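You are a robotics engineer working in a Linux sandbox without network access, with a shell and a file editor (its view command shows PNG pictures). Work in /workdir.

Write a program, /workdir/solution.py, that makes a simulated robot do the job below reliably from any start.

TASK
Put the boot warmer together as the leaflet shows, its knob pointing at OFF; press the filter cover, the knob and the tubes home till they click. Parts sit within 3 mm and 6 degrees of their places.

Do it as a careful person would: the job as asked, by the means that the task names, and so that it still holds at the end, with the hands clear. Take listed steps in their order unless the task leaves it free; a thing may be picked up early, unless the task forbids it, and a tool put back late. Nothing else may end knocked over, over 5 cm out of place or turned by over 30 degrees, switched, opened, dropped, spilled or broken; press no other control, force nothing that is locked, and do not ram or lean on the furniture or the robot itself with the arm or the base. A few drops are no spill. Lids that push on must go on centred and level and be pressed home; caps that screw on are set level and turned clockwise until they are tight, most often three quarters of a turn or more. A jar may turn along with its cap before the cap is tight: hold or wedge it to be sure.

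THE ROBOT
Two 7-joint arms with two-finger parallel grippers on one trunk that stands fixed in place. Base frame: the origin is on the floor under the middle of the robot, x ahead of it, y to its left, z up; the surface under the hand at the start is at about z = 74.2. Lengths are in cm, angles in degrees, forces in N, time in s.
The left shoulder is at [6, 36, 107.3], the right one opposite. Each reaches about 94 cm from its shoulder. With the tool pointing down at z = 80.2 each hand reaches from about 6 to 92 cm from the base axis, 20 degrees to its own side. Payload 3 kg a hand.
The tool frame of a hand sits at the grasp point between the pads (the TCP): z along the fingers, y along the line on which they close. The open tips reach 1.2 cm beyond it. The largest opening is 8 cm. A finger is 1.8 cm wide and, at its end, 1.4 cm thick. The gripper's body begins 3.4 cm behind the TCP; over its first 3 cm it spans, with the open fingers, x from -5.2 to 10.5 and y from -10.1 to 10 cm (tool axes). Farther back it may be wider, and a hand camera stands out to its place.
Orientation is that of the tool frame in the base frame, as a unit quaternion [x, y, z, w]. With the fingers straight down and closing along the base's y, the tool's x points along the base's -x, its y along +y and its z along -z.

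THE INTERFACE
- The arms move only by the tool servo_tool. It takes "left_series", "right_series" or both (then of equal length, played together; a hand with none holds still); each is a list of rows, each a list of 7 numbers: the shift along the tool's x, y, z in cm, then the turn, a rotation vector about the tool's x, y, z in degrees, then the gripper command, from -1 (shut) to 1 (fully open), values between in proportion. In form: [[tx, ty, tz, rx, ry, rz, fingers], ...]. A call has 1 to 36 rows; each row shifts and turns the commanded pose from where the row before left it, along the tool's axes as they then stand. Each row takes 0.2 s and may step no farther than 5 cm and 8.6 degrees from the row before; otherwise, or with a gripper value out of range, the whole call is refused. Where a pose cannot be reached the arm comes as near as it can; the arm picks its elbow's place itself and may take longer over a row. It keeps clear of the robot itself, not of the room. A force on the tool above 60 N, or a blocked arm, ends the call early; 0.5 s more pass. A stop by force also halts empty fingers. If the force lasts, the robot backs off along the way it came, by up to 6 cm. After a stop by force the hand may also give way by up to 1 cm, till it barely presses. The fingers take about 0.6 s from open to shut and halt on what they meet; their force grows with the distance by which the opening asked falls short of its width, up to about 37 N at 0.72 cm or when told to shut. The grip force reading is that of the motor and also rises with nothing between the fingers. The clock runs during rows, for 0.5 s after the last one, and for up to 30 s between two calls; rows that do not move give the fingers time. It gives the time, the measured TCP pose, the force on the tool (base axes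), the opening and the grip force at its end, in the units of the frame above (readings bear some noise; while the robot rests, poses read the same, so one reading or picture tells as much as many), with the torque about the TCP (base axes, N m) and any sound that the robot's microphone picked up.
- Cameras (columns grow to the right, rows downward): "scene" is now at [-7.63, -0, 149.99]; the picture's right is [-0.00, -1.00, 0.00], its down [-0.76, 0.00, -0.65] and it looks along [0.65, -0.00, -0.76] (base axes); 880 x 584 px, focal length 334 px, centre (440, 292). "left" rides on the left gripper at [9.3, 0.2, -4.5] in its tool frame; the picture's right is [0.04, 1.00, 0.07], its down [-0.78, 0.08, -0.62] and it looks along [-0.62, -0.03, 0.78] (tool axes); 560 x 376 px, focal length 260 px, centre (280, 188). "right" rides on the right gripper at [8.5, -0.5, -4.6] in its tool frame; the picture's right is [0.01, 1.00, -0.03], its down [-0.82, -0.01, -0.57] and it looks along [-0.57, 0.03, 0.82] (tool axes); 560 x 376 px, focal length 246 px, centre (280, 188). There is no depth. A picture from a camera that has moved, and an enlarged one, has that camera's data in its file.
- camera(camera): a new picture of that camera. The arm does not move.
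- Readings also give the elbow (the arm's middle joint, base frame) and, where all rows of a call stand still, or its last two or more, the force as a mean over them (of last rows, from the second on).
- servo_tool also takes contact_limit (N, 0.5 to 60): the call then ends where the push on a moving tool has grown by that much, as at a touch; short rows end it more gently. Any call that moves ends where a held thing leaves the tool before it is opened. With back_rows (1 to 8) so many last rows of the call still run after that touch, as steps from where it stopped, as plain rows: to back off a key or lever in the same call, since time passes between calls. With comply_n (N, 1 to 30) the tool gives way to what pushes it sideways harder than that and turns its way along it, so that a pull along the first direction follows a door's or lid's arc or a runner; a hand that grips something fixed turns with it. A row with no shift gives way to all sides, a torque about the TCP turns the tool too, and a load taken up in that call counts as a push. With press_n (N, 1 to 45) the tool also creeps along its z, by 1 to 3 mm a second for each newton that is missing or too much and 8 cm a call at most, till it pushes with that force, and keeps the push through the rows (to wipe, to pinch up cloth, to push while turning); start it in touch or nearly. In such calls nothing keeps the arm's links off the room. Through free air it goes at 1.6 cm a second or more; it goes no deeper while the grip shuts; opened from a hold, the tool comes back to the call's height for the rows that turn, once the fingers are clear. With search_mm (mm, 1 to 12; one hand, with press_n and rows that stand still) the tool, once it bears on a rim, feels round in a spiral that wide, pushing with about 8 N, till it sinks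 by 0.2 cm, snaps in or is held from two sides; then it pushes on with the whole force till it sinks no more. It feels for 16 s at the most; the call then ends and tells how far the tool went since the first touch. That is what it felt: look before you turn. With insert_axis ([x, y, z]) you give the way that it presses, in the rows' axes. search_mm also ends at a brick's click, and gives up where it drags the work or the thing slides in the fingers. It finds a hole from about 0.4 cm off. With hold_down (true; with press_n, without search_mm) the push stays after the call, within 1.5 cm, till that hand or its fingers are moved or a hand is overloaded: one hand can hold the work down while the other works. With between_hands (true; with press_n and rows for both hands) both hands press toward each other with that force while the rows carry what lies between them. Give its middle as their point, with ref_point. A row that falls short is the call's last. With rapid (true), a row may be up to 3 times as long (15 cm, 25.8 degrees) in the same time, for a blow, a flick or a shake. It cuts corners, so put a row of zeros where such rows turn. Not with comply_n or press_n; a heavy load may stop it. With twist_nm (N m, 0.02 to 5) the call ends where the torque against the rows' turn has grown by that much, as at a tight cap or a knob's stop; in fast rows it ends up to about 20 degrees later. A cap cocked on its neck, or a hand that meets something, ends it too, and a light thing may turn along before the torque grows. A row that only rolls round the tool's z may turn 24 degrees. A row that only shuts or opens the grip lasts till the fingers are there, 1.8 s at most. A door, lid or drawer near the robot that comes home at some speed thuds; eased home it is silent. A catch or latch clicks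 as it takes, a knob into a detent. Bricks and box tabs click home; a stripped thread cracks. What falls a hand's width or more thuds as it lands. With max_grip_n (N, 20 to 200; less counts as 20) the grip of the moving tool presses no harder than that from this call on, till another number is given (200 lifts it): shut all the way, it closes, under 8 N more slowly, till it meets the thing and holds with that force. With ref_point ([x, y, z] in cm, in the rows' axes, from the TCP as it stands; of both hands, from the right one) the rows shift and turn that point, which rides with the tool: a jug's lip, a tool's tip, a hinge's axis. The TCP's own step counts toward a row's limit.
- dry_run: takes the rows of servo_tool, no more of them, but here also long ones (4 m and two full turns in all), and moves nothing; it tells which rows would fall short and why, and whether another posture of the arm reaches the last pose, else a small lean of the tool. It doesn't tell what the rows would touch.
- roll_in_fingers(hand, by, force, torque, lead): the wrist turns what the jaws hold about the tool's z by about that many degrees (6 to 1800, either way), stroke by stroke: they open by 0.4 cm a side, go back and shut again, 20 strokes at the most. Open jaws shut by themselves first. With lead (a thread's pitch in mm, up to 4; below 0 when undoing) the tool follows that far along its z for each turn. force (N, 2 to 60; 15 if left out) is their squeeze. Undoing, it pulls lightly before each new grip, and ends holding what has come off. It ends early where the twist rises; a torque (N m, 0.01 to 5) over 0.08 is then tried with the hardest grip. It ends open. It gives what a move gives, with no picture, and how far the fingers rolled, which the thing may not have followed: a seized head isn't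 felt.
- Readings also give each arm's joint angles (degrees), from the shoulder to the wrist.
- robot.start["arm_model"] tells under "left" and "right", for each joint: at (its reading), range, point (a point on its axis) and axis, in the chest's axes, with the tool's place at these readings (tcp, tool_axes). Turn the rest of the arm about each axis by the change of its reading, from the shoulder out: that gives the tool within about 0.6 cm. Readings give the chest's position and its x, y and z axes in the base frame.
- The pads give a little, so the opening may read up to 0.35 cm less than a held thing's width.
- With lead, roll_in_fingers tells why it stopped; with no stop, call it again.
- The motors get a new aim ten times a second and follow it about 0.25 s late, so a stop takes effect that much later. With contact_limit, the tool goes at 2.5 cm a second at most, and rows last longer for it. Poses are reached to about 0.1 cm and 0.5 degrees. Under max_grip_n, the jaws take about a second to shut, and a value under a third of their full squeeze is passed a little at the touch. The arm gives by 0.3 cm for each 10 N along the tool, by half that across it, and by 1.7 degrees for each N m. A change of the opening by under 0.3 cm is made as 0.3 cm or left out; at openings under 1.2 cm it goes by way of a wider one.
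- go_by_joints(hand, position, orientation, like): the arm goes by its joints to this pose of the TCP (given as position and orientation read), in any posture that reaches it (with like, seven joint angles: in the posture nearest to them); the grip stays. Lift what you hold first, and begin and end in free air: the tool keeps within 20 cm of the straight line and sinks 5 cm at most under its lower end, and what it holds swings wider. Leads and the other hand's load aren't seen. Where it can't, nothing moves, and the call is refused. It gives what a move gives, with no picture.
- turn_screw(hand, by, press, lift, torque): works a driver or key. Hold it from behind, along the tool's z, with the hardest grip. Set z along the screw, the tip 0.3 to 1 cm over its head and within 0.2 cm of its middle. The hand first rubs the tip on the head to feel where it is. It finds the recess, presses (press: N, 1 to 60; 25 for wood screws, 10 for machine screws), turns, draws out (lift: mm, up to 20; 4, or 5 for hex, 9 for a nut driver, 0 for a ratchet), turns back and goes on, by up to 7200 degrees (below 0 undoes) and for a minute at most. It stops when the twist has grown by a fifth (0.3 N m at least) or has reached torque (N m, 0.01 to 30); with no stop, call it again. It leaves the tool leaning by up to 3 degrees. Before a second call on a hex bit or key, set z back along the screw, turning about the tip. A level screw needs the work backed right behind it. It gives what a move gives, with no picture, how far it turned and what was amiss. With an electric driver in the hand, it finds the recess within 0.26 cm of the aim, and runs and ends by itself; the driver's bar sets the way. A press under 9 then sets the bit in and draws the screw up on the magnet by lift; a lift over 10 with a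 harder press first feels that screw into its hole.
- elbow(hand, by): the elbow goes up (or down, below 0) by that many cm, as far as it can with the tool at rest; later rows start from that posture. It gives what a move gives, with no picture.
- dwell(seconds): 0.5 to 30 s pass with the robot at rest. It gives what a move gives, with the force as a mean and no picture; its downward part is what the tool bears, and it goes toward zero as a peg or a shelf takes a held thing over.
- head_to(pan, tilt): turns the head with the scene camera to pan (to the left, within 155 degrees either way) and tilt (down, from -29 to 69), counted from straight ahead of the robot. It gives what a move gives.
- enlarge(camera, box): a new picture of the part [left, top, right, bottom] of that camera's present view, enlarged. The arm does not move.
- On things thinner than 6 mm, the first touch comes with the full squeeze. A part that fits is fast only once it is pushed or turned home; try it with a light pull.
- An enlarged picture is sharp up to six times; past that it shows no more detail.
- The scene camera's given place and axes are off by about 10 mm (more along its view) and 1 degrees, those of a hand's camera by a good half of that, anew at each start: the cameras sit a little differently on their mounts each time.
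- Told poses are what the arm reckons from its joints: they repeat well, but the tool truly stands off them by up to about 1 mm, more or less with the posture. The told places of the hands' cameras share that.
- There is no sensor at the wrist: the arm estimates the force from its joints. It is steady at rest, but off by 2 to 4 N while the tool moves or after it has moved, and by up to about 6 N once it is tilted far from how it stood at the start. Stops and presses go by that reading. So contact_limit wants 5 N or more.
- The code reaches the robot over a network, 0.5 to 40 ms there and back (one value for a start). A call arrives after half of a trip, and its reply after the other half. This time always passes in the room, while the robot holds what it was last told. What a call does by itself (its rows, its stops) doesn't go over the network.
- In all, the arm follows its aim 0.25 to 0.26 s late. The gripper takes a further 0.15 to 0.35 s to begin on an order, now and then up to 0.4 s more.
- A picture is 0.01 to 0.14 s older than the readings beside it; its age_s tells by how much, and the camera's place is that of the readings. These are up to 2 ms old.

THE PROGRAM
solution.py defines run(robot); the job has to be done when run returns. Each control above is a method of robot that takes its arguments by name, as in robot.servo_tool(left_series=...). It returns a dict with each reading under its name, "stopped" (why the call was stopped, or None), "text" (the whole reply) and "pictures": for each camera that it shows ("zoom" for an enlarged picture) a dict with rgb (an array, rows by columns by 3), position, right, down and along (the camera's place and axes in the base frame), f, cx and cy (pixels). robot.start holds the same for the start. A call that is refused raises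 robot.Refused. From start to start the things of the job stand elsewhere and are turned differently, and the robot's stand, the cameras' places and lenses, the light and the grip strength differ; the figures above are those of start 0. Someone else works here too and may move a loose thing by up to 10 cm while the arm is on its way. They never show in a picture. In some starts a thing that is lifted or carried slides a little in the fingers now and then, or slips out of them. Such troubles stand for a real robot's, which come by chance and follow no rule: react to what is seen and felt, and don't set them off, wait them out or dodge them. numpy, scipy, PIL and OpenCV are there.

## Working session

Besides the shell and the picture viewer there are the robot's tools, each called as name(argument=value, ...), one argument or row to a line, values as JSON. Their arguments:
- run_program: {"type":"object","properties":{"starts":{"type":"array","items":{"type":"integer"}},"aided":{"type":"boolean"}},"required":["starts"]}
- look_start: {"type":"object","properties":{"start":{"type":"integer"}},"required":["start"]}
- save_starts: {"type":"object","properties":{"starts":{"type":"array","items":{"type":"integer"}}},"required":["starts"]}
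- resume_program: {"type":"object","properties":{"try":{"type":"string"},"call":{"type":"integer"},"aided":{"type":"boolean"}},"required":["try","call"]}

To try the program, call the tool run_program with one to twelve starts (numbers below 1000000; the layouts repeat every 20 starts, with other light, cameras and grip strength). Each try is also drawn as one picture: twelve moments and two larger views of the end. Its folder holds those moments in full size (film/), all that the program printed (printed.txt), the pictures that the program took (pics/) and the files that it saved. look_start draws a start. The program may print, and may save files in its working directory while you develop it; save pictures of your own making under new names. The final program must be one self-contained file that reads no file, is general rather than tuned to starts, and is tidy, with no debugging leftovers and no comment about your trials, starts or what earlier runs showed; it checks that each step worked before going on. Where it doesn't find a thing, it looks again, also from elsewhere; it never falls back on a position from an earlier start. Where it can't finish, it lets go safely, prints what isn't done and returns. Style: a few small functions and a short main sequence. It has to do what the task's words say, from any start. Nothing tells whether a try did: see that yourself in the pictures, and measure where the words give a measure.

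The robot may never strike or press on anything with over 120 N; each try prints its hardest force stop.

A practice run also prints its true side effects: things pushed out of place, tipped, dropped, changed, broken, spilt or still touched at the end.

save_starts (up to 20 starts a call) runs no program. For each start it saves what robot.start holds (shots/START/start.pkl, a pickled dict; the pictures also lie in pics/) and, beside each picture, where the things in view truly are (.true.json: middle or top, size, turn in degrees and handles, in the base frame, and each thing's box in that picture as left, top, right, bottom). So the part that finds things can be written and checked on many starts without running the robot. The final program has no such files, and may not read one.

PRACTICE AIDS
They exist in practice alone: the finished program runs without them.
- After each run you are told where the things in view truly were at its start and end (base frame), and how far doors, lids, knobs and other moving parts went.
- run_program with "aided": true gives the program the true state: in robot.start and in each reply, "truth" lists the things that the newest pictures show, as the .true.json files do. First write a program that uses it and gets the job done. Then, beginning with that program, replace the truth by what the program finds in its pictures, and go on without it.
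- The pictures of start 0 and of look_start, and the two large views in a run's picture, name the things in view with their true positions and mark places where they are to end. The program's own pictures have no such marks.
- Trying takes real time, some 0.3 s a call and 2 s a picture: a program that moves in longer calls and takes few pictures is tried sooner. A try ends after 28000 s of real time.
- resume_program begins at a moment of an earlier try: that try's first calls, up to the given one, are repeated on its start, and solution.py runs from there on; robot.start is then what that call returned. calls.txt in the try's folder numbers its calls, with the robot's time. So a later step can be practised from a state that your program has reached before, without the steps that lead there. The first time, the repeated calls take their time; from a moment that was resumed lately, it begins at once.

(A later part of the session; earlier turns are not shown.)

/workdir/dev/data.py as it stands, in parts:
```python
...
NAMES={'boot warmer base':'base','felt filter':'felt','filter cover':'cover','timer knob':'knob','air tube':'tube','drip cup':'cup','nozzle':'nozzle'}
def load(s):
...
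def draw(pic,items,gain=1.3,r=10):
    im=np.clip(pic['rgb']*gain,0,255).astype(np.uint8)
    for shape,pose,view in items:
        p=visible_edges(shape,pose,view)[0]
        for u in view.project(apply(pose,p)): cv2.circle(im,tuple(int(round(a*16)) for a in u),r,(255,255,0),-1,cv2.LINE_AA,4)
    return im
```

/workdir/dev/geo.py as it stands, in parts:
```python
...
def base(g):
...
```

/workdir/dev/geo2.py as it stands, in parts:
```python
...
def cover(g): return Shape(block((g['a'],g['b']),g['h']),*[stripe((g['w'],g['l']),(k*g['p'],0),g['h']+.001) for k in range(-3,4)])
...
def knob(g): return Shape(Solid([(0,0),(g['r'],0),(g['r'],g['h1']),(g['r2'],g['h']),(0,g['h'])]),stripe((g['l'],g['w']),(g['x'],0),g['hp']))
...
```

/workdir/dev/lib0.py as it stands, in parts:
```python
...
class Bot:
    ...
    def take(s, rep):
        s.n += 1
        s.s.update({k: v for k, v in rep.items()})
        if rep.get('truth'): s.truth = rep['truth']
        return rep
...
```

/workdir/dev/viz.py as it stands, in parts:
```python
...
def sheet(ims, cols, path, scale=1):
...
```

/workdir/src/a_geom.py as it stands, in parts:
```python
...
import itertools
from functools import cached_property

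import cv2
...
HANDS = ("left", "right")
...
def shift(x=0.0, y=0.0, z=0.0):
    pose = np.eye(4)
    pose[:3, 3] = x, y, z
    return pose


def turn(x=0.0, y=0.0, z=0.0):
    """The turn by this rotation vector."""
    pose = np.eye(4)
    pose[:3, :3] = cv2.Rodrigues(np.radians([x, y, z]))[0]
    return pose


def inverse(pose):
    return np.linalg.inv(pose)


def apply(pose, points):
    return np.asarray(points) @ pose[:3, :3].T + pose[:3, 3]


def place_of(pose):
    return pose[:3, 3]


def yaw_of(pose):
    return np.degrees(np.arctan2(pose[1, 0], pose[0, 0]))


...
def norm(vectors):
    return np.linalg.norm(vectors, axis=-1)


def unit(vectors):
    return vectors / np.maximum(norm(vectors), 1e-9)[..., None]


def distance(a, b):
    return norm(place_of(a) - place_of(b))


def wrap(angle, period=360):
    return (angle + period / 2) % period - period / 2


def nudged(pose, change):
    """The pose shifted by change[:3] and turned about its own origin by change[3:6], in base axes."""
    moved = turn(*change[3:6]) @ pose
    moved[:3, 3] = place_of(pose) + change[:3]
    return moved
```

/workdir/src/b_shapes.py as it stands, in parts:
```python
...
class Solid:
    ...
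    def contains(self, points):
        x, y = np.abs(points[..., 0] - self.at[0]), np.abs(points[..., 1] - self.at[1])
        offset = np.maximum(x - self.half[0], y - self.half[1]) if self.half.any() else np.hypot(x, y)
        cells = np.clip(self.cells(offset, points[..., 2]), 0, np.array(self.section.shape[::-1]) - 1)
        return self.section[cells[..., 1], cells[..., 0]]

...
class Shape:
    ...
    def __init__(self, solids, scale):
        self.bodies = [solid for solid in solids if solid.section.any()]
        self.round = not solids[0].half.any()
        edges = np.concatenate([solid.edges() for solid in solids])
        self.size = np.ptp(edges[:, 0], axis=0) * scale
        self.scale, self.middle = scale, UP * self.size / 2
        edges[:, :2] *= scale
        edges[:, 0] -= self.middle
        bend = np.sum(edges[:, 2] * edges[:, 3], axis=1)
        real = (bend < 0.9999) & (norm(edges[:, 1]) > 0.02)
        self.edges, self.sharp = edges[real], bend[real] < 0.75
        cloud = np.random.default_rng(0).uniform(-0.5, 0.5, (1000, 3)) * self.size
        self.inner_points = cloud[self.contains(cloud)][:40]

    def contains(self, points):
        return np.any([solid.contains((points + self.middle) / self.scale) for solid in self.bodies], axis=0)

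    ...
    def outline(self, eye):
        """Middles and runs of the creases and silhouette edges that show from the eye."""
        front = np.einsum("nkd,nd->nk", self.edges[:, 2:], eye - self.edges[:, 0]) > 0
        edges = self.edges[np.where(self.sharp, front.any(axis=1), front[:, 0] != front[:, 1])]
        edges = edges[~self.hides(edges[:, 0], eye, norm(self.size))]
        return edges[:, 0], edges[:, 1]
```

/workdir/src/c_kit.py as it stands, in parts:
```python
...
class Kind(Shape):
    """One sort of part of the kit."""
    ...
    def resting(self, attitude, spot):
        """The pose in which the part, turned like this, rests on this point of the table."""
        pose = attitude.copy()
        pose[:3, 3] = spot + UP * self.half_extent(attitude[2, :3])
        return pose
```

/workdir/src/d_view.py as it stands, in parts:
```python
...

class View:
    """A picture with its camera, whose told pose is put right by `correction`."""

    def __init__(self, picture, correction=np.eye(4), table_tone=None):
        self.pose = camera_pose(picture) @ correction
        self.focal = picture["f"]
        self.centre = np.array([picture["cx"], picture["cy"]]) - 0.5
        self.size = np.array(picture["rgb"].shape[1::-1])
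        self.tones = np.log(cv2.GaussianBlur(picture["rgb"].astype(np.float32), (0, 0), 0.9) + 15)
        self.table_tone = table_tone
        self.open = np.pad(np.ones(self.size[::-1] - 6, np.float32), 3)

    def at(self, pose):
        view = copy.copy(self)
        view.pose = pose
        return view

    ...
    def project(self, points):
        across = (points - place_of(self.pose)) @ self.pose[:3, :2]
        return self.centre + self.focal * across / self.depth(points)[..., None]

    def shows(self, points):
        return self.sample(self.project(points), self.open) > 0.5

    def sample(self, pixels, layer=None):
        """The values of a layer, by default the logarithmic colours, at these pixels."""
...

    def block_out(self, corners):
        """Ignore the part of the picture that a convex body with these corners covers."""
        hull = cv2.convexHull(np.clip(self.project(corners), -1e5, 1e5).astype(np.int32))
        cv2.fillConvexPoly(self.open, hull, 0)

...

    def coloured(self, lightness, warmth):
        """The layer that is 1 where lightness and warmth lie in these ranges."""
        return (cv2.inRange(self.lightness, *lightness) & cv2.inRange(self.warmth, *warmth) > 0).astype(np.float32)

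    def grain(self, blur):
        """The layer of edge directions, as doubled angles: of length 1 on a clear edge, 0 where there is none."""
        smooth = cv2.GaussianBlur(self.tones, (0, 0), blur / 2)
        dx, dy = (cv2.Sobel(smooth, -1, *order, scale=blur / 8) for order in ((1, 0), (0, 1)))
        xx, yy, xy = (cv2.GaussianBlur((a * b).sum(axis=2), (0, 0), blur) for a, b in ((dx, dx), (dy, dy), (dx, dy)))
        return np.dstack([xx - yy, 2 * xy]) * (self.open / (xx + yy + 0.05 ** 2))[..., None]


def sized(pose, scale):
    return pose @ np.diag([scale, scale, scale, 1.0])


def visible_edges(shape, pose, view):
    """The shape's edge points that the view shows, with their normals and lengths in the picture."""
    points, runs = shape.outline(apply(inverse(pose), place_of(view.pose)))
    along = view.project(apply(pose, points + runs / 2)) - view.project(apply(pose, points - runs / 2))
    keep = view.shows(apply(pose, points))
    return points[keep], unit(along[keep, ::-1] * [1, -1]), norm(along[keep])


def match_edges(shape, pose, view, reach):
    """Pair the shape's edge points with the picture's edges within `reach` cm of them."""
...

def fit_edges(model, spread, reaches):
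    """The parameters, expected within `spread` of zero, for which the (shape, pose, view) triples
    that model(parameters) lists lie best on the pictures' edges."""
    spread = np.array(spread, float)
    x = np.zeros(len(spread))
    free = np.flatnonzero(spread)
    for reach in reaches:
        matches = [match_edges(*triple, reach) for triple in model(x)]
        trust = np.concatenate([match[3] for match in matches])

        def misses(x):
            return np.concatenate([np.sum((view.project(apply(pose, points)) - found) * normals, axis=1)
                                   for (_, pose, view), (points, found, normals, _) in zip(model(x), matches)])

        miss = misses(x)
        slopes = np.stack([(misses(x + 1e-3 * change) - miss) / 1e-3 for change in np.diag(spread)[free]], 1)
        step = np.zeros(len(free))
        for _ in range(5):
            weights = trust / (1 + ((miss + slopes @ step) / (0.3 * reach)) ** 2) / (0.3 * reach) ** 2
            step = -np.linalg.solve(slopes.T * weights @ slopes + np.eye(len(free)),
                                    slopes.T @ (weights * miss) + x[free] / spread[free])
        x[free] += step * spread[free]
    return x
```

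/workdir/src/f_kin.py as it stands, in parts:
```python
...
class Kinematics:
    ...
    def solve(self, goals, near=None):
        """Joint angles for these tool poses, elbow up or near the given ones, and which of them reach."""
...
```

View /tmp/a.png

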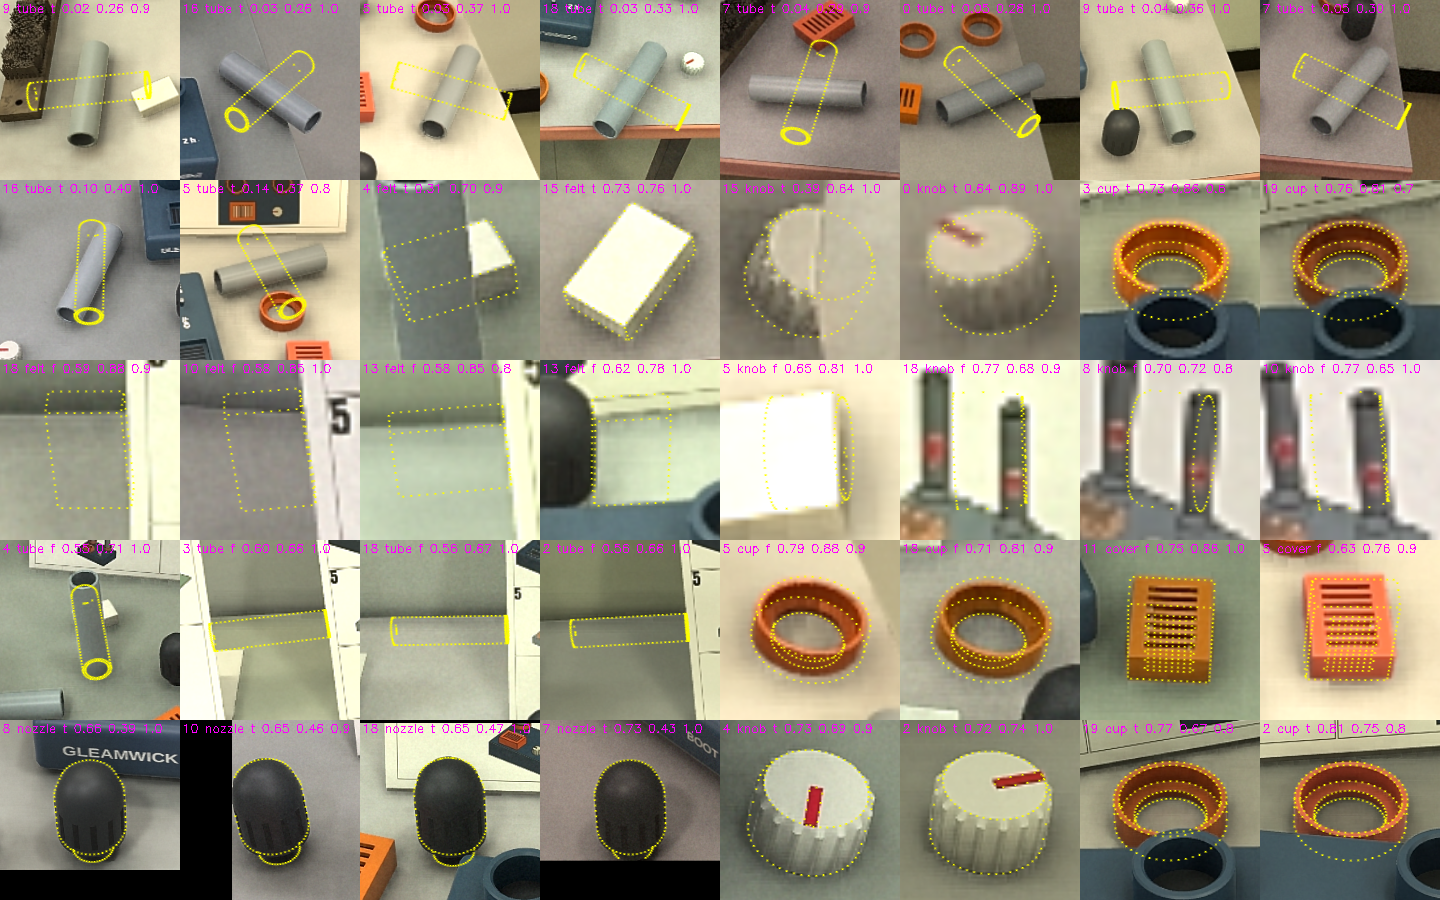

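```bash
cd /workdir && python3 - <<'E'
import re
p='src/d_view.py'; s=open(p).read()
s=s.replace('''        self.tones = np.log(cv2.GaussianBlur(picture["rgb"].astype(np.float32), (0, 0), 0.9) + 15)
        self.table_tone = table_tone
        self.open = np.pad(np.ones(self.size[::-1] - 6, np.float32), 3)
''','''        self.tones = np.log(blurred(picture["rgb"].astype(np.float32), 0.9) + 15) - np.float32(table_tone)
        self.lightness, self.warmth = self.tones.mean(axis=2), self.tones[..., 0] - self.tones[..., 2]
        self.crisp = crisp_edges(picture["rgb"])
        self.open = np.pad(np.ones(self.size[::-1] - 6, np.float32), 3)
''').replace("table_tone=None):","table_tone=0):")
s=s.replace('''class View:
    """A picture with its camera, whose told pose is put right by `correction`."""
''','''def blurred(layer, width):
    return cv2.GaussianBlur(layer, (0, 0), width)


def edge_energy(tones):
    """Per pixel: the squared gradient as a vector of doubled angle, and its length."""
    dx, dy = (cv2.Sobel(tones, -1, *order, scale=1 / 8) for order in ((1, 0), (0, 1)))
    return np.dstack([(dx * dx - dy * dy).sum(axis=2), (2 * dx * dy).sum(axis=2), (dx * dx + dy * dy).sum(axis=2)])


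def crisp_edges(rgb):
    """The layer of edge normals as doubled angles: of length 1 on a sharp edge, 0 on soft shadows and plain faces."""
    fine, coarse = (edge_energy(blurred(np.log(rgb + np.float32(40)), width)) for width in (1, 3))
    excess = np.maximum(np.sqrt(fine[..., 2:]) - np.sqrt(coarse[..., 2:]), 0) ** 2
    return unit(fine[..., :2]) * excess / (excess + 0.015 ** 2)


def doubled(normals):
    x, y = normals[..., 0], normals[..., 1]
    return np.stack([x * x - y * y, 2 * x * y], -1)


class View:
    """A picture with its camera, whose told pose is put right by `correction`."""
''')
a=s.index("    def block_out"); b=s.index("    def coloured")
s=s[:a]+'''    def past(self, bodies):
        """The view without what these convex bodies, each given by its corners, cover."""
        view = copy.copy(self)
        view.open = self.open.copy()
        for corners in bodies:
            if self.depth(corners).max() > 1:
                hull = cv2.convexHull(np.clip(self.project(corners), -3e4, 3e4).astype(np.int32))
                cv2.polylines(cv2.fillConvexPoly(view.open, hull, 0), [hull], True, 0, 5)
        return view

'''+s[b:]
a=s.index("    def grain"); b=s.index("def sized")
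s=s[:a]+'''    def grain(self, blur):
        """A layer like that of the crisp edges, but smeared out by so many pixels."""
        energy = blurred(edge_energy(blurred(self.tones, blur / 2)), blur) * blur ** 2
        return energy[..., :2] * self.open[..., None] / (energy[..., 2:] + 0.05 ** 2)


'''+s[b:]
open(p,'w').write(s)
p='src/a_geom.py'; s=open(p).read()
s=s.replace("from functools import cached_property\n","from collections import namedtuple\n")
open(p,'w').write(s)
p='src/b_shapes.py'; s=open(p).read()
s=s.replace('''        self.inner_points = cloud[self.contains(cloud)][:40]
''','''        self.inner_points = cloud[self.contains(cloud)][:40]
        self.corners = self.edges[:, 0]
''')
open(p,'w').write(s)
E
cat > src/e_find.py <<'E'
# ---------------------------------------------------------------- finding things

ON_TABLE = (1, 1, 0, 0, 0, 10)
SURE, LIKELY = 0.5, 0.35


def square(centre, radius, step):
    """A level grid of points about the centre."""
    count = max(1, round(2 * radius / step))
    line = (np.arange(count) - (count - 1) / 2) * step
    return centre + np.stack(np.meshgrid(line, line, 0, indexing="ij"), -1).reshape(-1, 3)


def refined(kind, pose, view, spread=ON_TABLE, reaches=(0.7, 0.5, 0.3, 0.2, 0.1)):
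    """The pose near this one in which the part's edges lie best on the picture's."""
    return nudged(pose, fit_edges(lambda x: [(kind, nudged(pose, x), view)], spread, reaches))


def aimed(knob, pose, view):
    """The knob's pose turned so that its pointer lies on the red mark, and whether there is such a mark."""
    angles = np.radians(np.arange(0, 360, 2))
    rays = -np.c_[np.cos(angles), np.sin(angles), 0 * angles][:, None] * np.linspace(0.4, 1, 6)[:, None] * knob.scale
    red = view.sample(view.project(apply(pose, rays + knob.middle)), view.warmth).mean(axis=1)
    red -= np.median(red)
    mark = np.maximum(red - red.max() / 2, 0) @ np.exp(1j * angles)
    return pose @ turn(z=np.angle(mark, deg=True)), red.max() > 0.15


def share_shown(kind, pose, view):
    return view.shows(apply(pose, kind.inner_points)).mean()


def support(kind, pose, view):
    """From 0 to 1: how well edges and colours bear out that the part is there, as far as the view shows it."""
    points, normals, lengths = visible_edges(kind, pose, view)
    inner = apply(pose, kind.inner_points)
    inner = inner[view.shows(inner)]
    if len(inner) < 5 or len(points) < 8:
        return 0.0
    pixels = view.project(apply(pose, points))
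    slack = max(0.7, 0.05 * view.focal / view.depth(place_of(pose)))
    met = view.sample(pixels[:, None] + np.linspace(-slack, slack, 5)[:, None] * normals[:, None], view.crisp)
    edges = np.average(np.einsum("nkd,nd->nk", met, doubled(normals)).max(axis=1).clip(0), weights=lengths)
    colour = view.sample(view.project(inner), view.coloured(*COLOURS[kind.name])).mean()
    return edges * min(1, colour / 0.7)


def settled(kind, pose, view, spread=ON_TABLE):
    """The support for the part near this pose, and its refined pose."""
    pose, doubt = refined(kind, pose, view, spread), 1.0
    if kind.name == "knob":
        pose = refined(kind, aimed(kind, pose, view)[0], view, spread, (0.3, 0.2, 0.1))
        pose, marked = aimed(kind, pose, view)
        doubt = 1.0 if marked or apply(inverse(pose), place_of(view.pose))[2] < 0 else 0.5
    return doubt * support(kind, pose, view), pose


def guesses(kind, rests, view, centre, radius, step=0.45):
    """Rough scores and poses of the part on the table within a square about the centre."""
    depth = norm(centre - place_of(view.pose))
    grain = view.grain(max(1.2, 0.38 * step * view.focal / depth))
    colour = view.coloured(*COLOURS[kind.name]) * view.open
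    width = int(kind.size[1] * 1.4 * view.focal / depth) + 1
    promise = np.minimum(cv2.blur(colour, (width, width)) / 0.12, cv2.blur(norm(grain), (width, width)) / 0.06)
    tile = 2 * radius / np.ceil(2 * radius / (0.22 * depth))
    for middle, (rest, period) in itertools.product(square(centre, radius, tile), rests):
        offsets = square(np.zeros(3), tile / 2, step)
        spots = place_of(kind.resting(rest, middle)) + offsets
        offsets = offsets[(view.sample(view.project(spots), promise) > 1) & view.shows(spots)]
        for yaw in np.arange(0, max(period, 1), 200 * step / kind.size.max()) if len(offsets) else []:
            pose = kind.resting(turn(z=yaw) @ rest, middle)
            score = shifted_scores(kind, pose, offsets, view, grain, colour)
            for best in np.argsort(-score)[:12]:
                yield score[best], shift(*offsets[best]) @ pose


def shifted_scores(kind, pose, offsets, view, grain, colour):
    points, runs = kind.outline(apply(inverse(pose), place_of(view.pose)))
    along = view.project(apply(pose, points + runs / 2)) - view.project(apply(pose, points - runs / 2))
    lengths = np.cumsum(norm(along))
    chosen = np.searchsorted(lengths, np.linspace(0, lengths[-1], 56, endpoint=False))
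    met = view.sample(view.project(apply(pose, points[chosen]) + offsets[:, None]), grain)
    inner = view.sample(view.project(apply(pose, kind.inner_points[:12]) + offsets[:, None]), colour)
    return -np.einsum("nkd,kd->n", met, doubled(unit(along[chosen]))) / 56 * np.minimum(inner.mean(axis=1) / 0.7, 1)


def likeliest(kind, scored_poses, count):
    """The best poses, leaving out those that only repeat a better one."""
    chosen = []
    for _, pose in sorted(scored_poses, key=lambda guess: -guess[0]):
        if all(distance(pose, other) > kind.size.max() / 2 or pose[2, :3] @ other[2, :3] < 0.9 for other in chosen):
            chosen.append(pose)
            if len(chosen) == count:
                break
    return chosen


def best_of(scored):
    return max(scored, key=lambda entry: entry[0], default=(0, None))


def find_base(view, centre, radius, scales):
    """The support, pose and scale of the base about this point of the table."""
    found = [(0, None, None)]
    for kind in (Kind("base", scale) for scale in scales):
        for pose in likeliest(kind, guesses(kind, RESTS["base"], view, centre, radius, step=0.9), 1):
            for start in (pose, pose @ turn(z=180)):
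                x = fit_edges(lambda x: [(kind, sized(nudged(start, x), 1 + x[6]), view)],
                              (*ON_TABLE, np.std(scales)), (1.2, 0.8, 0.5, 0.3, 0.2))
                found.append((support(kind, sized(nudged(start, x), 1 + x[6]), view), nudged(start, x),
                              kind.scale * (1 + x[6])))
    return best_of(found)


def calibration(base, pose, views):
    """From (camera, view) pairs that show the base: the least support, its pose and scale, the cameras' corrections."""
    cameras = sorted({camera for camera, _ in views})

    def corrections(x):
        return {camera: shift(*c[:3]) @ turn(*c[3:]) for camera, c in zip(cameras, x[7:].reshape(-1, 6))}

    def model(x):
        return [(base, sized(nudged(pose, x), 1 + x[6]), view.at(view.pose @ corrections(x)[camera]))
                for camera, view in views]

    spread = np.r_[2, 2, 1, 0, 0, 3, 0.03, np.repeat([1.0 if camera == "scene" else 0.5 for camera in cameras], 6)]
    x = fit_edges(model, spread, (2.5, 2, 1.5, 1, 0.7, 0.4, 0.25, 0.15, 0.1, 0.07))
    return min(support(*triple) for triple in model(x)), nudged(pose, x), base.scale * (1 + x[6]), corrections(x)


def foot_line(view, beyond):
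    """The ends of the nearest long straight edge that runs across the table beyond this point, or None."""
    across, ahead = np.meshgrid(np.arange(-60, 90.0), np.arange(3, 55, 0.2))
    found = []
    for yaw in np.arange(-25, 25, 0.5):
        points = apply(shift(*beyond) @ turn(z=yaw), np.dstack([ahead, across, 0 * ahead]))
        pixels = view.project(points)
        met = -np.sum(view.sample(pixels, view.crisp) * doubled(unit(pixels[:, 1:2] - pixels[:, :1])), axis=2)
        total = np.cumsum(np.where(view.shows(points), met - 0.5, 0.001), axis=1)
        gain = total - np.minimum.accumulate(total, axis=1)
        for row in np.flatnonzero(gain.max(axis=1) > 7):
            last = gain[row].argmax()
            ends = points[row, [total[row, :last].argmin(), last]]
            found.append((gain[row, last] - ends[:, 0].mean(), ends))
    return best_of(found)[1]


def clutter_discs(view, centre):
    """Middles and radii of discs that cover the textured things on the table about the centre."""
    count, step = 220, 0.5
    points = square(centre, count * step / 2, step).reshape(count, count, 3)
    pixels, window = view.project(points), 0.8 * view.focal / view.depth(centre)
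    texture = blurred(norm(view.crisp) * view.open, window) - norm(blurred(view.crisp * view.open[..., None], window))
    foreign = view.shows(points) & (view.sample(pixels, view.coloured((-0.3, 0.6), (-0.2, 0.2))) < 0.5)
    radii = cv2.distanceTransform(cv2.medianBlur(foreign.astype(np.uint8), 5), cv2.DIST_L2, 5) * step
    radii = np.minimum(radii, 9) * (view.sample(pixels, texture) > 0.25)
    while radii.max() > 1.8:
        middle, radius = points.reshape(-1, 3)[radii.argmax()], radii.max()
        radii[norm(points - middle) < 0.7 * radius] = 0
        yield middle, radius


E
cat > dev/t.py <<'E'
from data import *
np.set_printoptions(precision=2,suppress=True,linewidth=200)
for s in map(int,sys.argv[1:]):
    L,P,scale,z,T=load(s); B=[p for n,p in P if n=='base'][0]@shift(z=3.2*scale); t0=time.time()
    pic=lambda n:[e['pic'] for e in L if e['name']==n]
    c=np.array([60,0,74.2])
    def tone(p,c): v=View(p); g=square(c,20,1); return np.median(v.sample(v.project(g[v.shows(g)])),0)
    ts=tone(pic('wide')[0],c+[5,15,0])
    a,p,sc=find_base(View(pic('wide')[0],table_tone=ts),c,40,(1.07,1.15,1.23)); t1=time.time()
    line=f"{s} {a:.2f} {place_of(p)-place_of(B)} {wrap(yaw_of(p)-yaw_of(B)):.1f} {sc/scale:.3f} |"
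    views=[('scene',View(pic('sbase')[0],table_tone=ts))]
    for h in HANDS:
        th=tone(pic('cal_'+h)[0],place_of(p)) if pic('cal_'+h) else 0
        views+=[(h,View(q,table_tone=th)) for q in pic('cal_'+h)]
    a,p,sc,cor=calibration(Kind('base',sc),p,views)
    print(line,len(views),f"{a:.2f} {place_of(p)-place_of(B)} {wrap(yaw_of(p)-yaw_of(B)):.1f} {sc/scale:.3f}",round(t1-t0),round(time.time()-t1),flush=True)
    pickle.dump((p,sc,cor,ts),open(f'/tmp/cal{s}.pkl','wb'))
E
cat > dev/par.sh <<'E'
#!/bin/bash
# run a script on all 20 layouts on two processors
export OMP_NUM_THREADS=1 OPENBLAS_NUM_THREADS=1
cd /workdir/dev; python3 $1 0 1 2 3 4 5 6 7 8 9 > /tmp/o1.txt 2>&1 & 
cd /workdir/dev; python3 $1 10 11 12 13 14 15 16 17 18 19 > /tmp/o2.txt 2>&1; wait; cat /tmp/o1.txt /tmp/o2.txt
E
chmod +x dev/par.sh; dev/par.sh t.py
```

```text
0 0.72 [-0.02  0.76 -0.01] 0.8 0.999 | 10 0.63 [-0.02 -0.06 -0.11] 0.3 0.990 8 2
1 0.70 [0.35 0.38 0.69] 0.4 0.985 | 9 0.75 [-0.    0.04 -0.04] 0.2 0.991 6 2
2 0.80 [-1.57  0.34 -0.51] -0.0 0.989 | 9 0.06 [-0.05  0.09  0.05] 0.4 0.991 6 2
3 0.80 [ 1.01 -1.66  1.15] -0.9 0.994 | 8 0.22 [-0.1  -0.61  1.85] 1.4 0.959 6 2
4 0.75 [-1.36  0.43  0.12] 1.3 0.960 | 8 0.14 [-0.22  0.01 -0.19] 0.3 0.973 6 2
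5 0.74 [-0.95 -0.07 -0.51] 0.9 0.979 | 9 0.74 [-0.1  -0.03 -0.09] 0.3 0.990 6 2
6 0.78 [-2.18 -0.86  0.9 ] -1.3 0.966 | 9 0.14 [-0.53 -0.66  0.43] 0.8 1.010 7 2
7 0.71 [-0.78 -0.89 -0.13] 0.7 0.963 | 10 0.60 [-0.16 -0.09 -0.03] 0.6 0.984 6 2
8 0.78 [-0.71 -1.47  0.58] -1.0 0.984 | 9 0.00 [-0.   -0.28 -0.43] 0.7 1.000 8 2
9 0.75 [-0.48  1.15  0.07] -0.2 0.993 | 9 0.75 [-0.02 -0.04 -0.27] 0.1 0.989 8 2
10 0.75 [-1.64  0.05 -0.78] -1.0 0.996 | 9 0.40 [-0.2  -0.02 -1.04] 0.4 1.013 5 2
11 0.69 [ 0.02 -1.58 -0.28] -0.5 0.983 | 10 0.68 [ 0.04 -0.03 -0.07] -0.5 0.985 6 2
12 0.81 [-0.3  -1.79  0.4 ] -0.8 0.996 | 9 0.03 [ 0.02 -0.45  0.49] 0.5 0.968 8 2
13 0.80 [-2.57 -2.83  0.04] -0.6 1.003 | 9 0.07 [-2.56 -2.04  0.29] 0.4 0.981 5 2
14 0.76 [-0.91  3.03 -0.06] 0.8 0.994 | 9 0.23 [-0.89  3.23 -0.45] 0.6 0.975 7 2
15 0.80 [-2.77  0.61 -0.38] 0.2 0.960 | 8 0.03 [-3.09  0.78  0.49] 1.0 0.972 7 2
16 0.80 [ 0.92 -1.01  0.64] 0.4 1.012 | 9 0.71 [ 0.04 -0.09  0.03] -0.1 0.991 6 2
17 0.78 [-1.12  1.79  0.84] -1.9 0.975 | 9 0.20 [-0.61  1.    0.94] -0.2 0.974 7 2
18 0.83 [-1.25  0.09 -0.02] 1.0 0.969 | 9 0.66 [-0.08  0.04 -0.17] -0.0 0.992 6 2
19 0.80 [-0.09 -0.92 -0.53] -0.4 0.993 | 10 0.65 [-0.06 -0.02 -0.14] -0.4 0.992 7 2
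```

```bash
cd /workdir && python3 - <<'E'
p='src/d_view.py'; s=open(p).read()
a=s.index("def fit_edges")
s=s[:a]+'''def improved(x, model, matches, spread, tolerance):
    """The model's parameters after one robust step toward these matches."""
    def misses(x):
        return np.concatenate([np.sum((view.project(apply(pose, points)) - found) * normals, axis=1)
                               for (_, pose, view), (points, found, normals, _) in zip(model(x), matches)])

    free = np.flatnonzero(spread)
    changes, trust, miss = np.diag(spread)[free], np.concatenate([match[3] for match in matches]), misses(x)
    slopes = np.stack([(misses(x + 1e-3 * change) - miss) / 1e-3 for change in changes], 1)
    step = np.zeros(len(free))
    for _ in range(5):
        weights = trust / (tolerance ** 2 + (miss + slopes @ step) ** 2)
        step = -np.linalg.solve(slopes.T * weights @ slopes + np.eye(len(free)),
                                slopes.T @ (weights * miss) + x[free] / np.take(spread, free))
    return x + step @ changes


def fit_edges(model, spread, reaches):
    """The parameters, expected within `spread` of zero, for which the (shape, pose, view) triples
    that model(parameters) lists lie best on the pictures' edges."""
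    x = np.zeros(len(spread))
    for reach in reaches:
        x = improved(x, model, [match_edges(*triple, reach) for triple in model(x)], spread, 0.3 * reach)
    return x


'''
open(p,'w').write(s)
p='src/e_find.py'; s=open(p).read()
a=s.index("def calibration"); b=s.index("def foot_line")
s=s[:a]+'''def followed(kind, pose, view, radius):
    """The pose shifted over the table, by up to this radius, to where the view shows the thing."""
    offsets = square(np.zeros(3), radius, 0.3)
    grain = view.grain(max(1.2, 0.2 * view.focal / view.depth(place_of(pose))))
    scores = shifted_scores(kind, pose, offsets, view, grain, view.coloured(*COLOURS[kind.name]))
    return shift(*offsets[scores.argmax()]) @ pose


def calibration(base, pose, views):
    """From (camera, view) pairs that show the base: the least support, its pose and scale, the cameras' corrections."""
    cameras = sorted({camera for camera, _ in views})

    def corrections(x):
        return {camera: shift(*c[:3]) @ turn(*c[3:]) for camera, c in zip(cameras, x[7:].reshape(-1, 6))}

    def model(x):
        return [(base, sized(nudged(pose, x), 1 + x[6]), view.at(view.pose @ corrections(x)[camera]))
                for camera, view in views]

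    matches = [match_edges(base, refined(base, followed(base, pose, view, 6), view, (1, 1, 2, 1, 1, 3)), view, 0.1)
               for _, view in views]
    spread = np.r_[2, 2, 1, 0, 0, 3, 0.03, np.repeat([1.0 if camera == "scene" else 0.5 for camera in cameras], 6)]
    x = np.zeros(len(spread))
    for tolerance in (2, 0.5, 0.15, 0.05, 0.03):
        x = improved(x, model, matches, spread, tolerance)
    return min(support(*triple) for triple in model(x)), nudged(pose, x), base.scale * (1 + x[6]), corrections(x)


'''+s[b:]
open(p,'w').write(s)
E
sed -i 's/print(line,len(views)/print(s,len(views)/' dev/t.py; dev/par.sh t.py
```

```text
0 10 0.68 [ 0.   -0.06 -0.15] 0.4 0.987 8 2
1 9 0.75 [ 0.    0.04 -0.13] 0.1 0.990 6 2
2 9 0.09 [-0.04  0.06 -0.14] 0.2 0.997 6 2
3 8 0.73 [-0.04  0.1   0.01] 0.3 1.001 6 1
4 8 0.23 [-0.01  0.02  0.02] 0.2 0.987 6 1
5 9 0.65 [-0.09 -0.04 -0.77] 0.6 0.991 6 2
6 9 0.32 [-0.05 -0.17 -0.11] -0.5 0.967 7 2
7 10 0.77 [-0.05  0.04 -0.02] 0.3 0.992 6 2
8 9 0.00 [ 0.    0.   -0.32] 0.4 0.987 8 2
9 9 0.68 [-0.04 -0.08 -0.25] -0.1 0.996 8 2
10 9 0.79 [-0.1   0.02 -0.33] 0.6 0.990 5 2
11 10 0.68 [ 0.03 -0.05 -0.27] -0.4 0.986 6 2
12 9 0.07 [-0.09 -0.01  0.26] -0.3 0.996 8 2
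13 9 0.70 [-0.04  0.07  0.06] -0.5 0.994 5 2
14 9 0.79 [-0.08  0.01 -0.29] -0.3 0.984 7 2
15 8 0.04 [-0.35 -1.   -2.51] 1.2 0.998 7 1
16 9 0.74 [ 0.03 -0.06  0.01] 0.1 0.995 6 2
17 9 0.37 [-0.12  0.05 -0.65] -0.9 0.991 7 2
18 9 0.63 [-0.09  0.05 -0.2 ] -0.4 0.990 6 1
19 10 0.65 [-0.05 -0.02 -0.1 ] -0.4 0.989 7 2
```

```bash
cd /workdir/dev && cat > t2.py <<'E'
from data import *
np.set_printoptions(precision=2,suppress=True,linewidth=200)
ims=[]
for s in [8,5,15]:
    L,P,scale,z,T=load(s); p,sc,cor,ts=pickle.load(open(f'/tmp/cal{s}.pkl','rb')); k=Kind('base',sc)
    for e in L:
        if e['name'].startswith('cal'):
            v=View(e['pic'],cor[e['name'][4:]]); q=refined(k,followed(k,p,v,6),v,(1,1,2,1,1,3))
            im=draw(e['pic'],[(k,p,v)],r=12); cv2.putText(im,f"{s} {e['name']} {e['pic'].get('age_s')}",(5,25),0,.8,(255,0,255),2); ims.append(im)
sheet(ims,5,'/tmp/a.png',.62)
E
python3 t2.py
```

```text
(no output)
```

View /tmp/a.png

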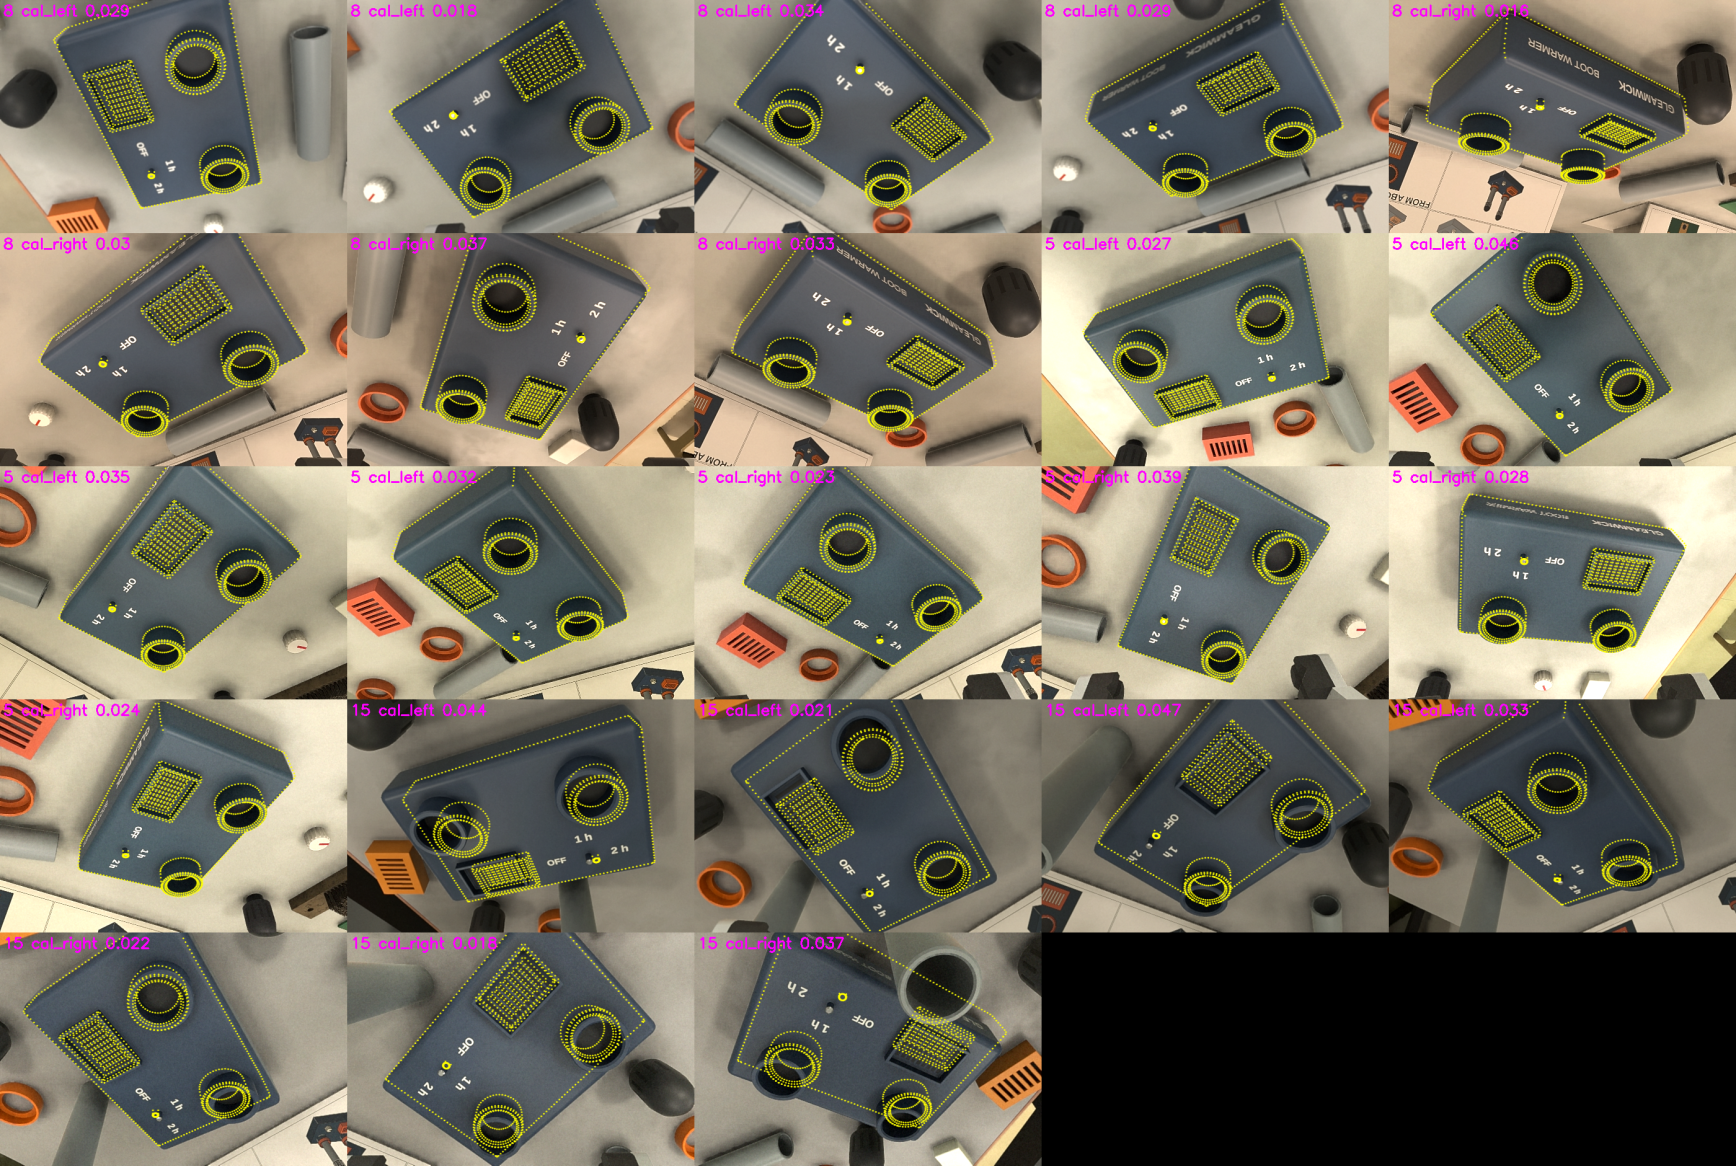

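```bash
cd /workdir/dev && cat > t2.py <<'E'
from data import *
ims=[]
for s,h in [(3,'right'),(16,'left'),(7,'left'),(13,'right')]:
    L,P,scale,z,T=load(s); p,sc,cor,ts=pickle.load(open(f'/tmp/cal{s}.pkl','rb'))
    e=[e for e in L if e['name']=='over_'+h][0]; v=View(e['pic'],cor[h]); G=shift(*e[h][0]); G[:3,:3]=e[h][1]
    f=3; im=cv2.resize((255*(e['pic']['rgb'][246:]/255.)**.6).astype(np.uint8),None,fx=f,fy=f,interpolation=cv2.INTER_CUBIC)
    for sy in (-1,1):
        for x in (-.9,.9):
            for y,zz in ((4,1.2),(4,-.6),(5.4,1.2)):
                u=(v.project(apply(G,[x,sy*y,zz]))+.5-[0,246])*f; cv2.circle(im,tuple(int(a) for a in u),2,(255,255,0),-1)
    ims.append(im)
sheet(ims,1,'/tmp/a.png',.8)
E
python3 t2.py
```

```text
(no output)
```

View /tmp/a.png

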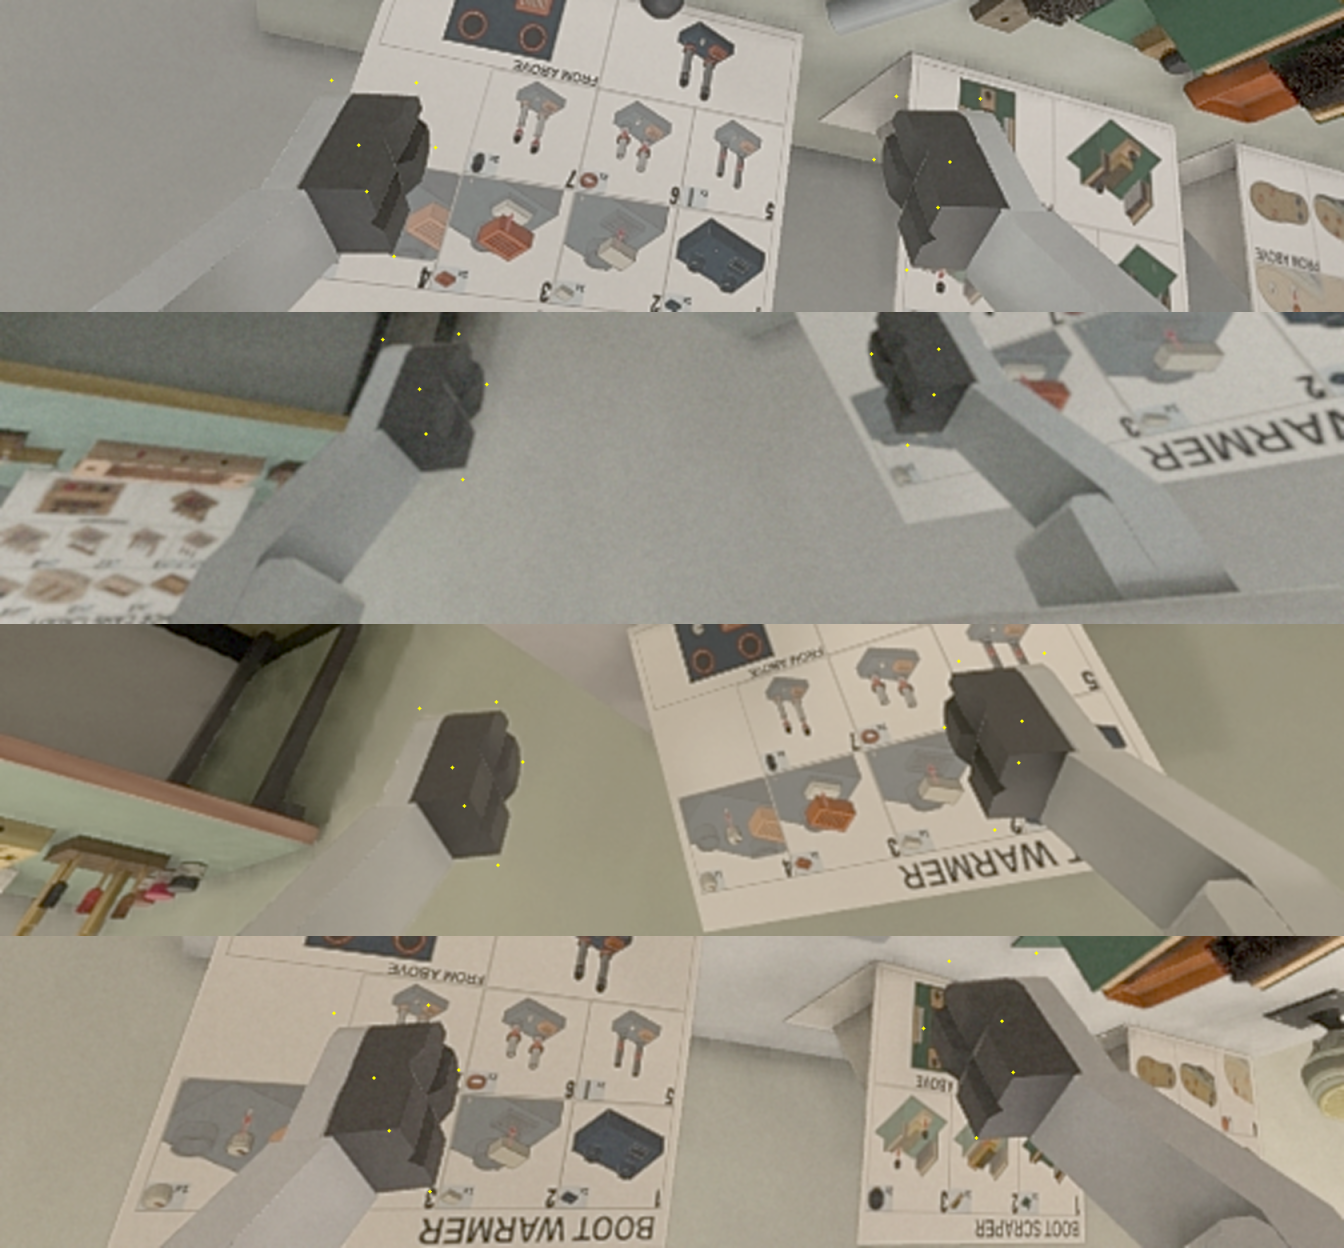

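```bash
cd /workdir/dev && cat > bundle.py <<'E'
from data import *
np.set_printoptions(precision=3,suppress=True,linewidth=200)
k=Kind('base',1.15); S=1.15
cent=np.array([(0,0),*SOCKETS,FRAME,FRAME,SPINDLE]); names=['body','sock-','sock+','frame','grille','spindle']
def group(p):
    u=(p+k.middle)/S; g=np.zeros(len(u),int)
    for i in (1,2): g[norm(u[:,:2]-cent[i])<2.2]=i
    f=(np.abs(u[:,:2]-cent[3])<[2.75,1.95]).all(1); g[f]=3
    g[f&(np.abs(u[:,:2]-cent[3])<[2.3,1.4]).all(1)]=4; g[norm(u[:,:2]-cent[5])<.4]=5
    return g,u
H=np.zeros((30,30)); b=np.zeros(30); res=[]
for s in range(20):
    L,P,scale,z,T=load(s); B=[p for n,p in P if n=='base'][0]@shift(z=3.2*scale)
    for e in L:
        if not e['name'].startswith('cal'): continue
        v=View(e['pic']); g=square(place_of(B)-[0,0,3.6],20,1); g=g[v.past([apply(B,k.corners)]).shows(g)]
        v=View(e['pic'],table_tone=np.median(v.sample(v.project(g)),0))
        Q=refined(k,followed(k,sized(B,scale/S),v,2),v,(1,1,2,1,1,3))
        if support(k,Q,v)<.6: print('skip',s,support(k,Q,v)); continue
        p,found,n,t=match_edges(k,Q,v,.12); g,u=group(p)
        def miss(x):
            c=x[6:].reshape(6,5)[g]; w=u.copy(); d=u[:,:2]-cent[g]
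            w[:,:2]+=c[:,:2]+d*c[:,3:5]; w[:,2]+=c[:,2]*np.where(g==0,u[:,2]<2,np.where(g==4,1,u[:,2]>DECK+.3))
            return ((v.project(apply(nudged(Q,x),w*S-k.middle))-found)*n).sum(1)
        r=miss(np.zeros(36)); J=np.stack([(miss(np.eye(36)[i]*1e-4)-r)/1e-4 for i in range(36)],1); w=t/(.05**2+r**2)
        A=J.T*w@J; c=J.T@(w*r); M=A[6:,:6]@np.linalg.inv(A[:6,:6]); H+=A[6:,6:]-M@A[:6,6:]; b+=c[6:]-M@c[:6]; res.append(np.median(np.abs(r)))
H[[0,1,3],[0,1,3]]+=1e12
x=-np.linalg.solve(H+np.eye(30),b).reshape(6,5)
for n,r in zip(names,x): print(n,r)
print(len(res),np.median(res))
E
python3 bundle.py; python3 - <<'E'
import sys; sys.path.insert(0,'/workdir/dev')
from data import *
import collections
R=collections.defaultdict(list)
for s in range(20):
    L,P,scale,z,T=load(s)
    for t in T:
        if t['name'] in NAMES: R[t['name']].append(np.sort(t['size'])/scale)
for n,r in R.items(): print(n,np.mean(r,0).round(3),np.std(r,0).round(3))
E
```

```text
body [-0.     0.     0.022  0.    -0.003]
sock- [ 0.004 -0.003 -0.008 -0.002 -0.002]
sock+ [ 0.    -0.005 -0.009 -0.001 -0.002]
frame [ 0.016  0.001 -0.031  0.001  0.003]
grille [ 0.001  0.002 -0.008  0.001  0.   ]
spindle [ 0.001 -0.01  -0.032 -0.023 -0.042]
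161 0.02312510984464442
boot warmer base [ 6.411 12.975 19.025] [0.022 0.015 0.015]
felt filter [1.554 3.144 4.706] [0.023 0.028 0.031]
drip cup [1.466 5.015 5.015] [0.023 0.024 0.024]
nozzle [3.804 3.804 6.261] [0.025 0.025 0.03 ]
filter cover [1.986 4.491 6.058] [0.026 0.021 0.019]
timer knob [1.554 2.527 2.527] [0.023 0.025 0.025]
air tube [ 3.117  3.117 12.975] [0.022 0.022 0.015]
```

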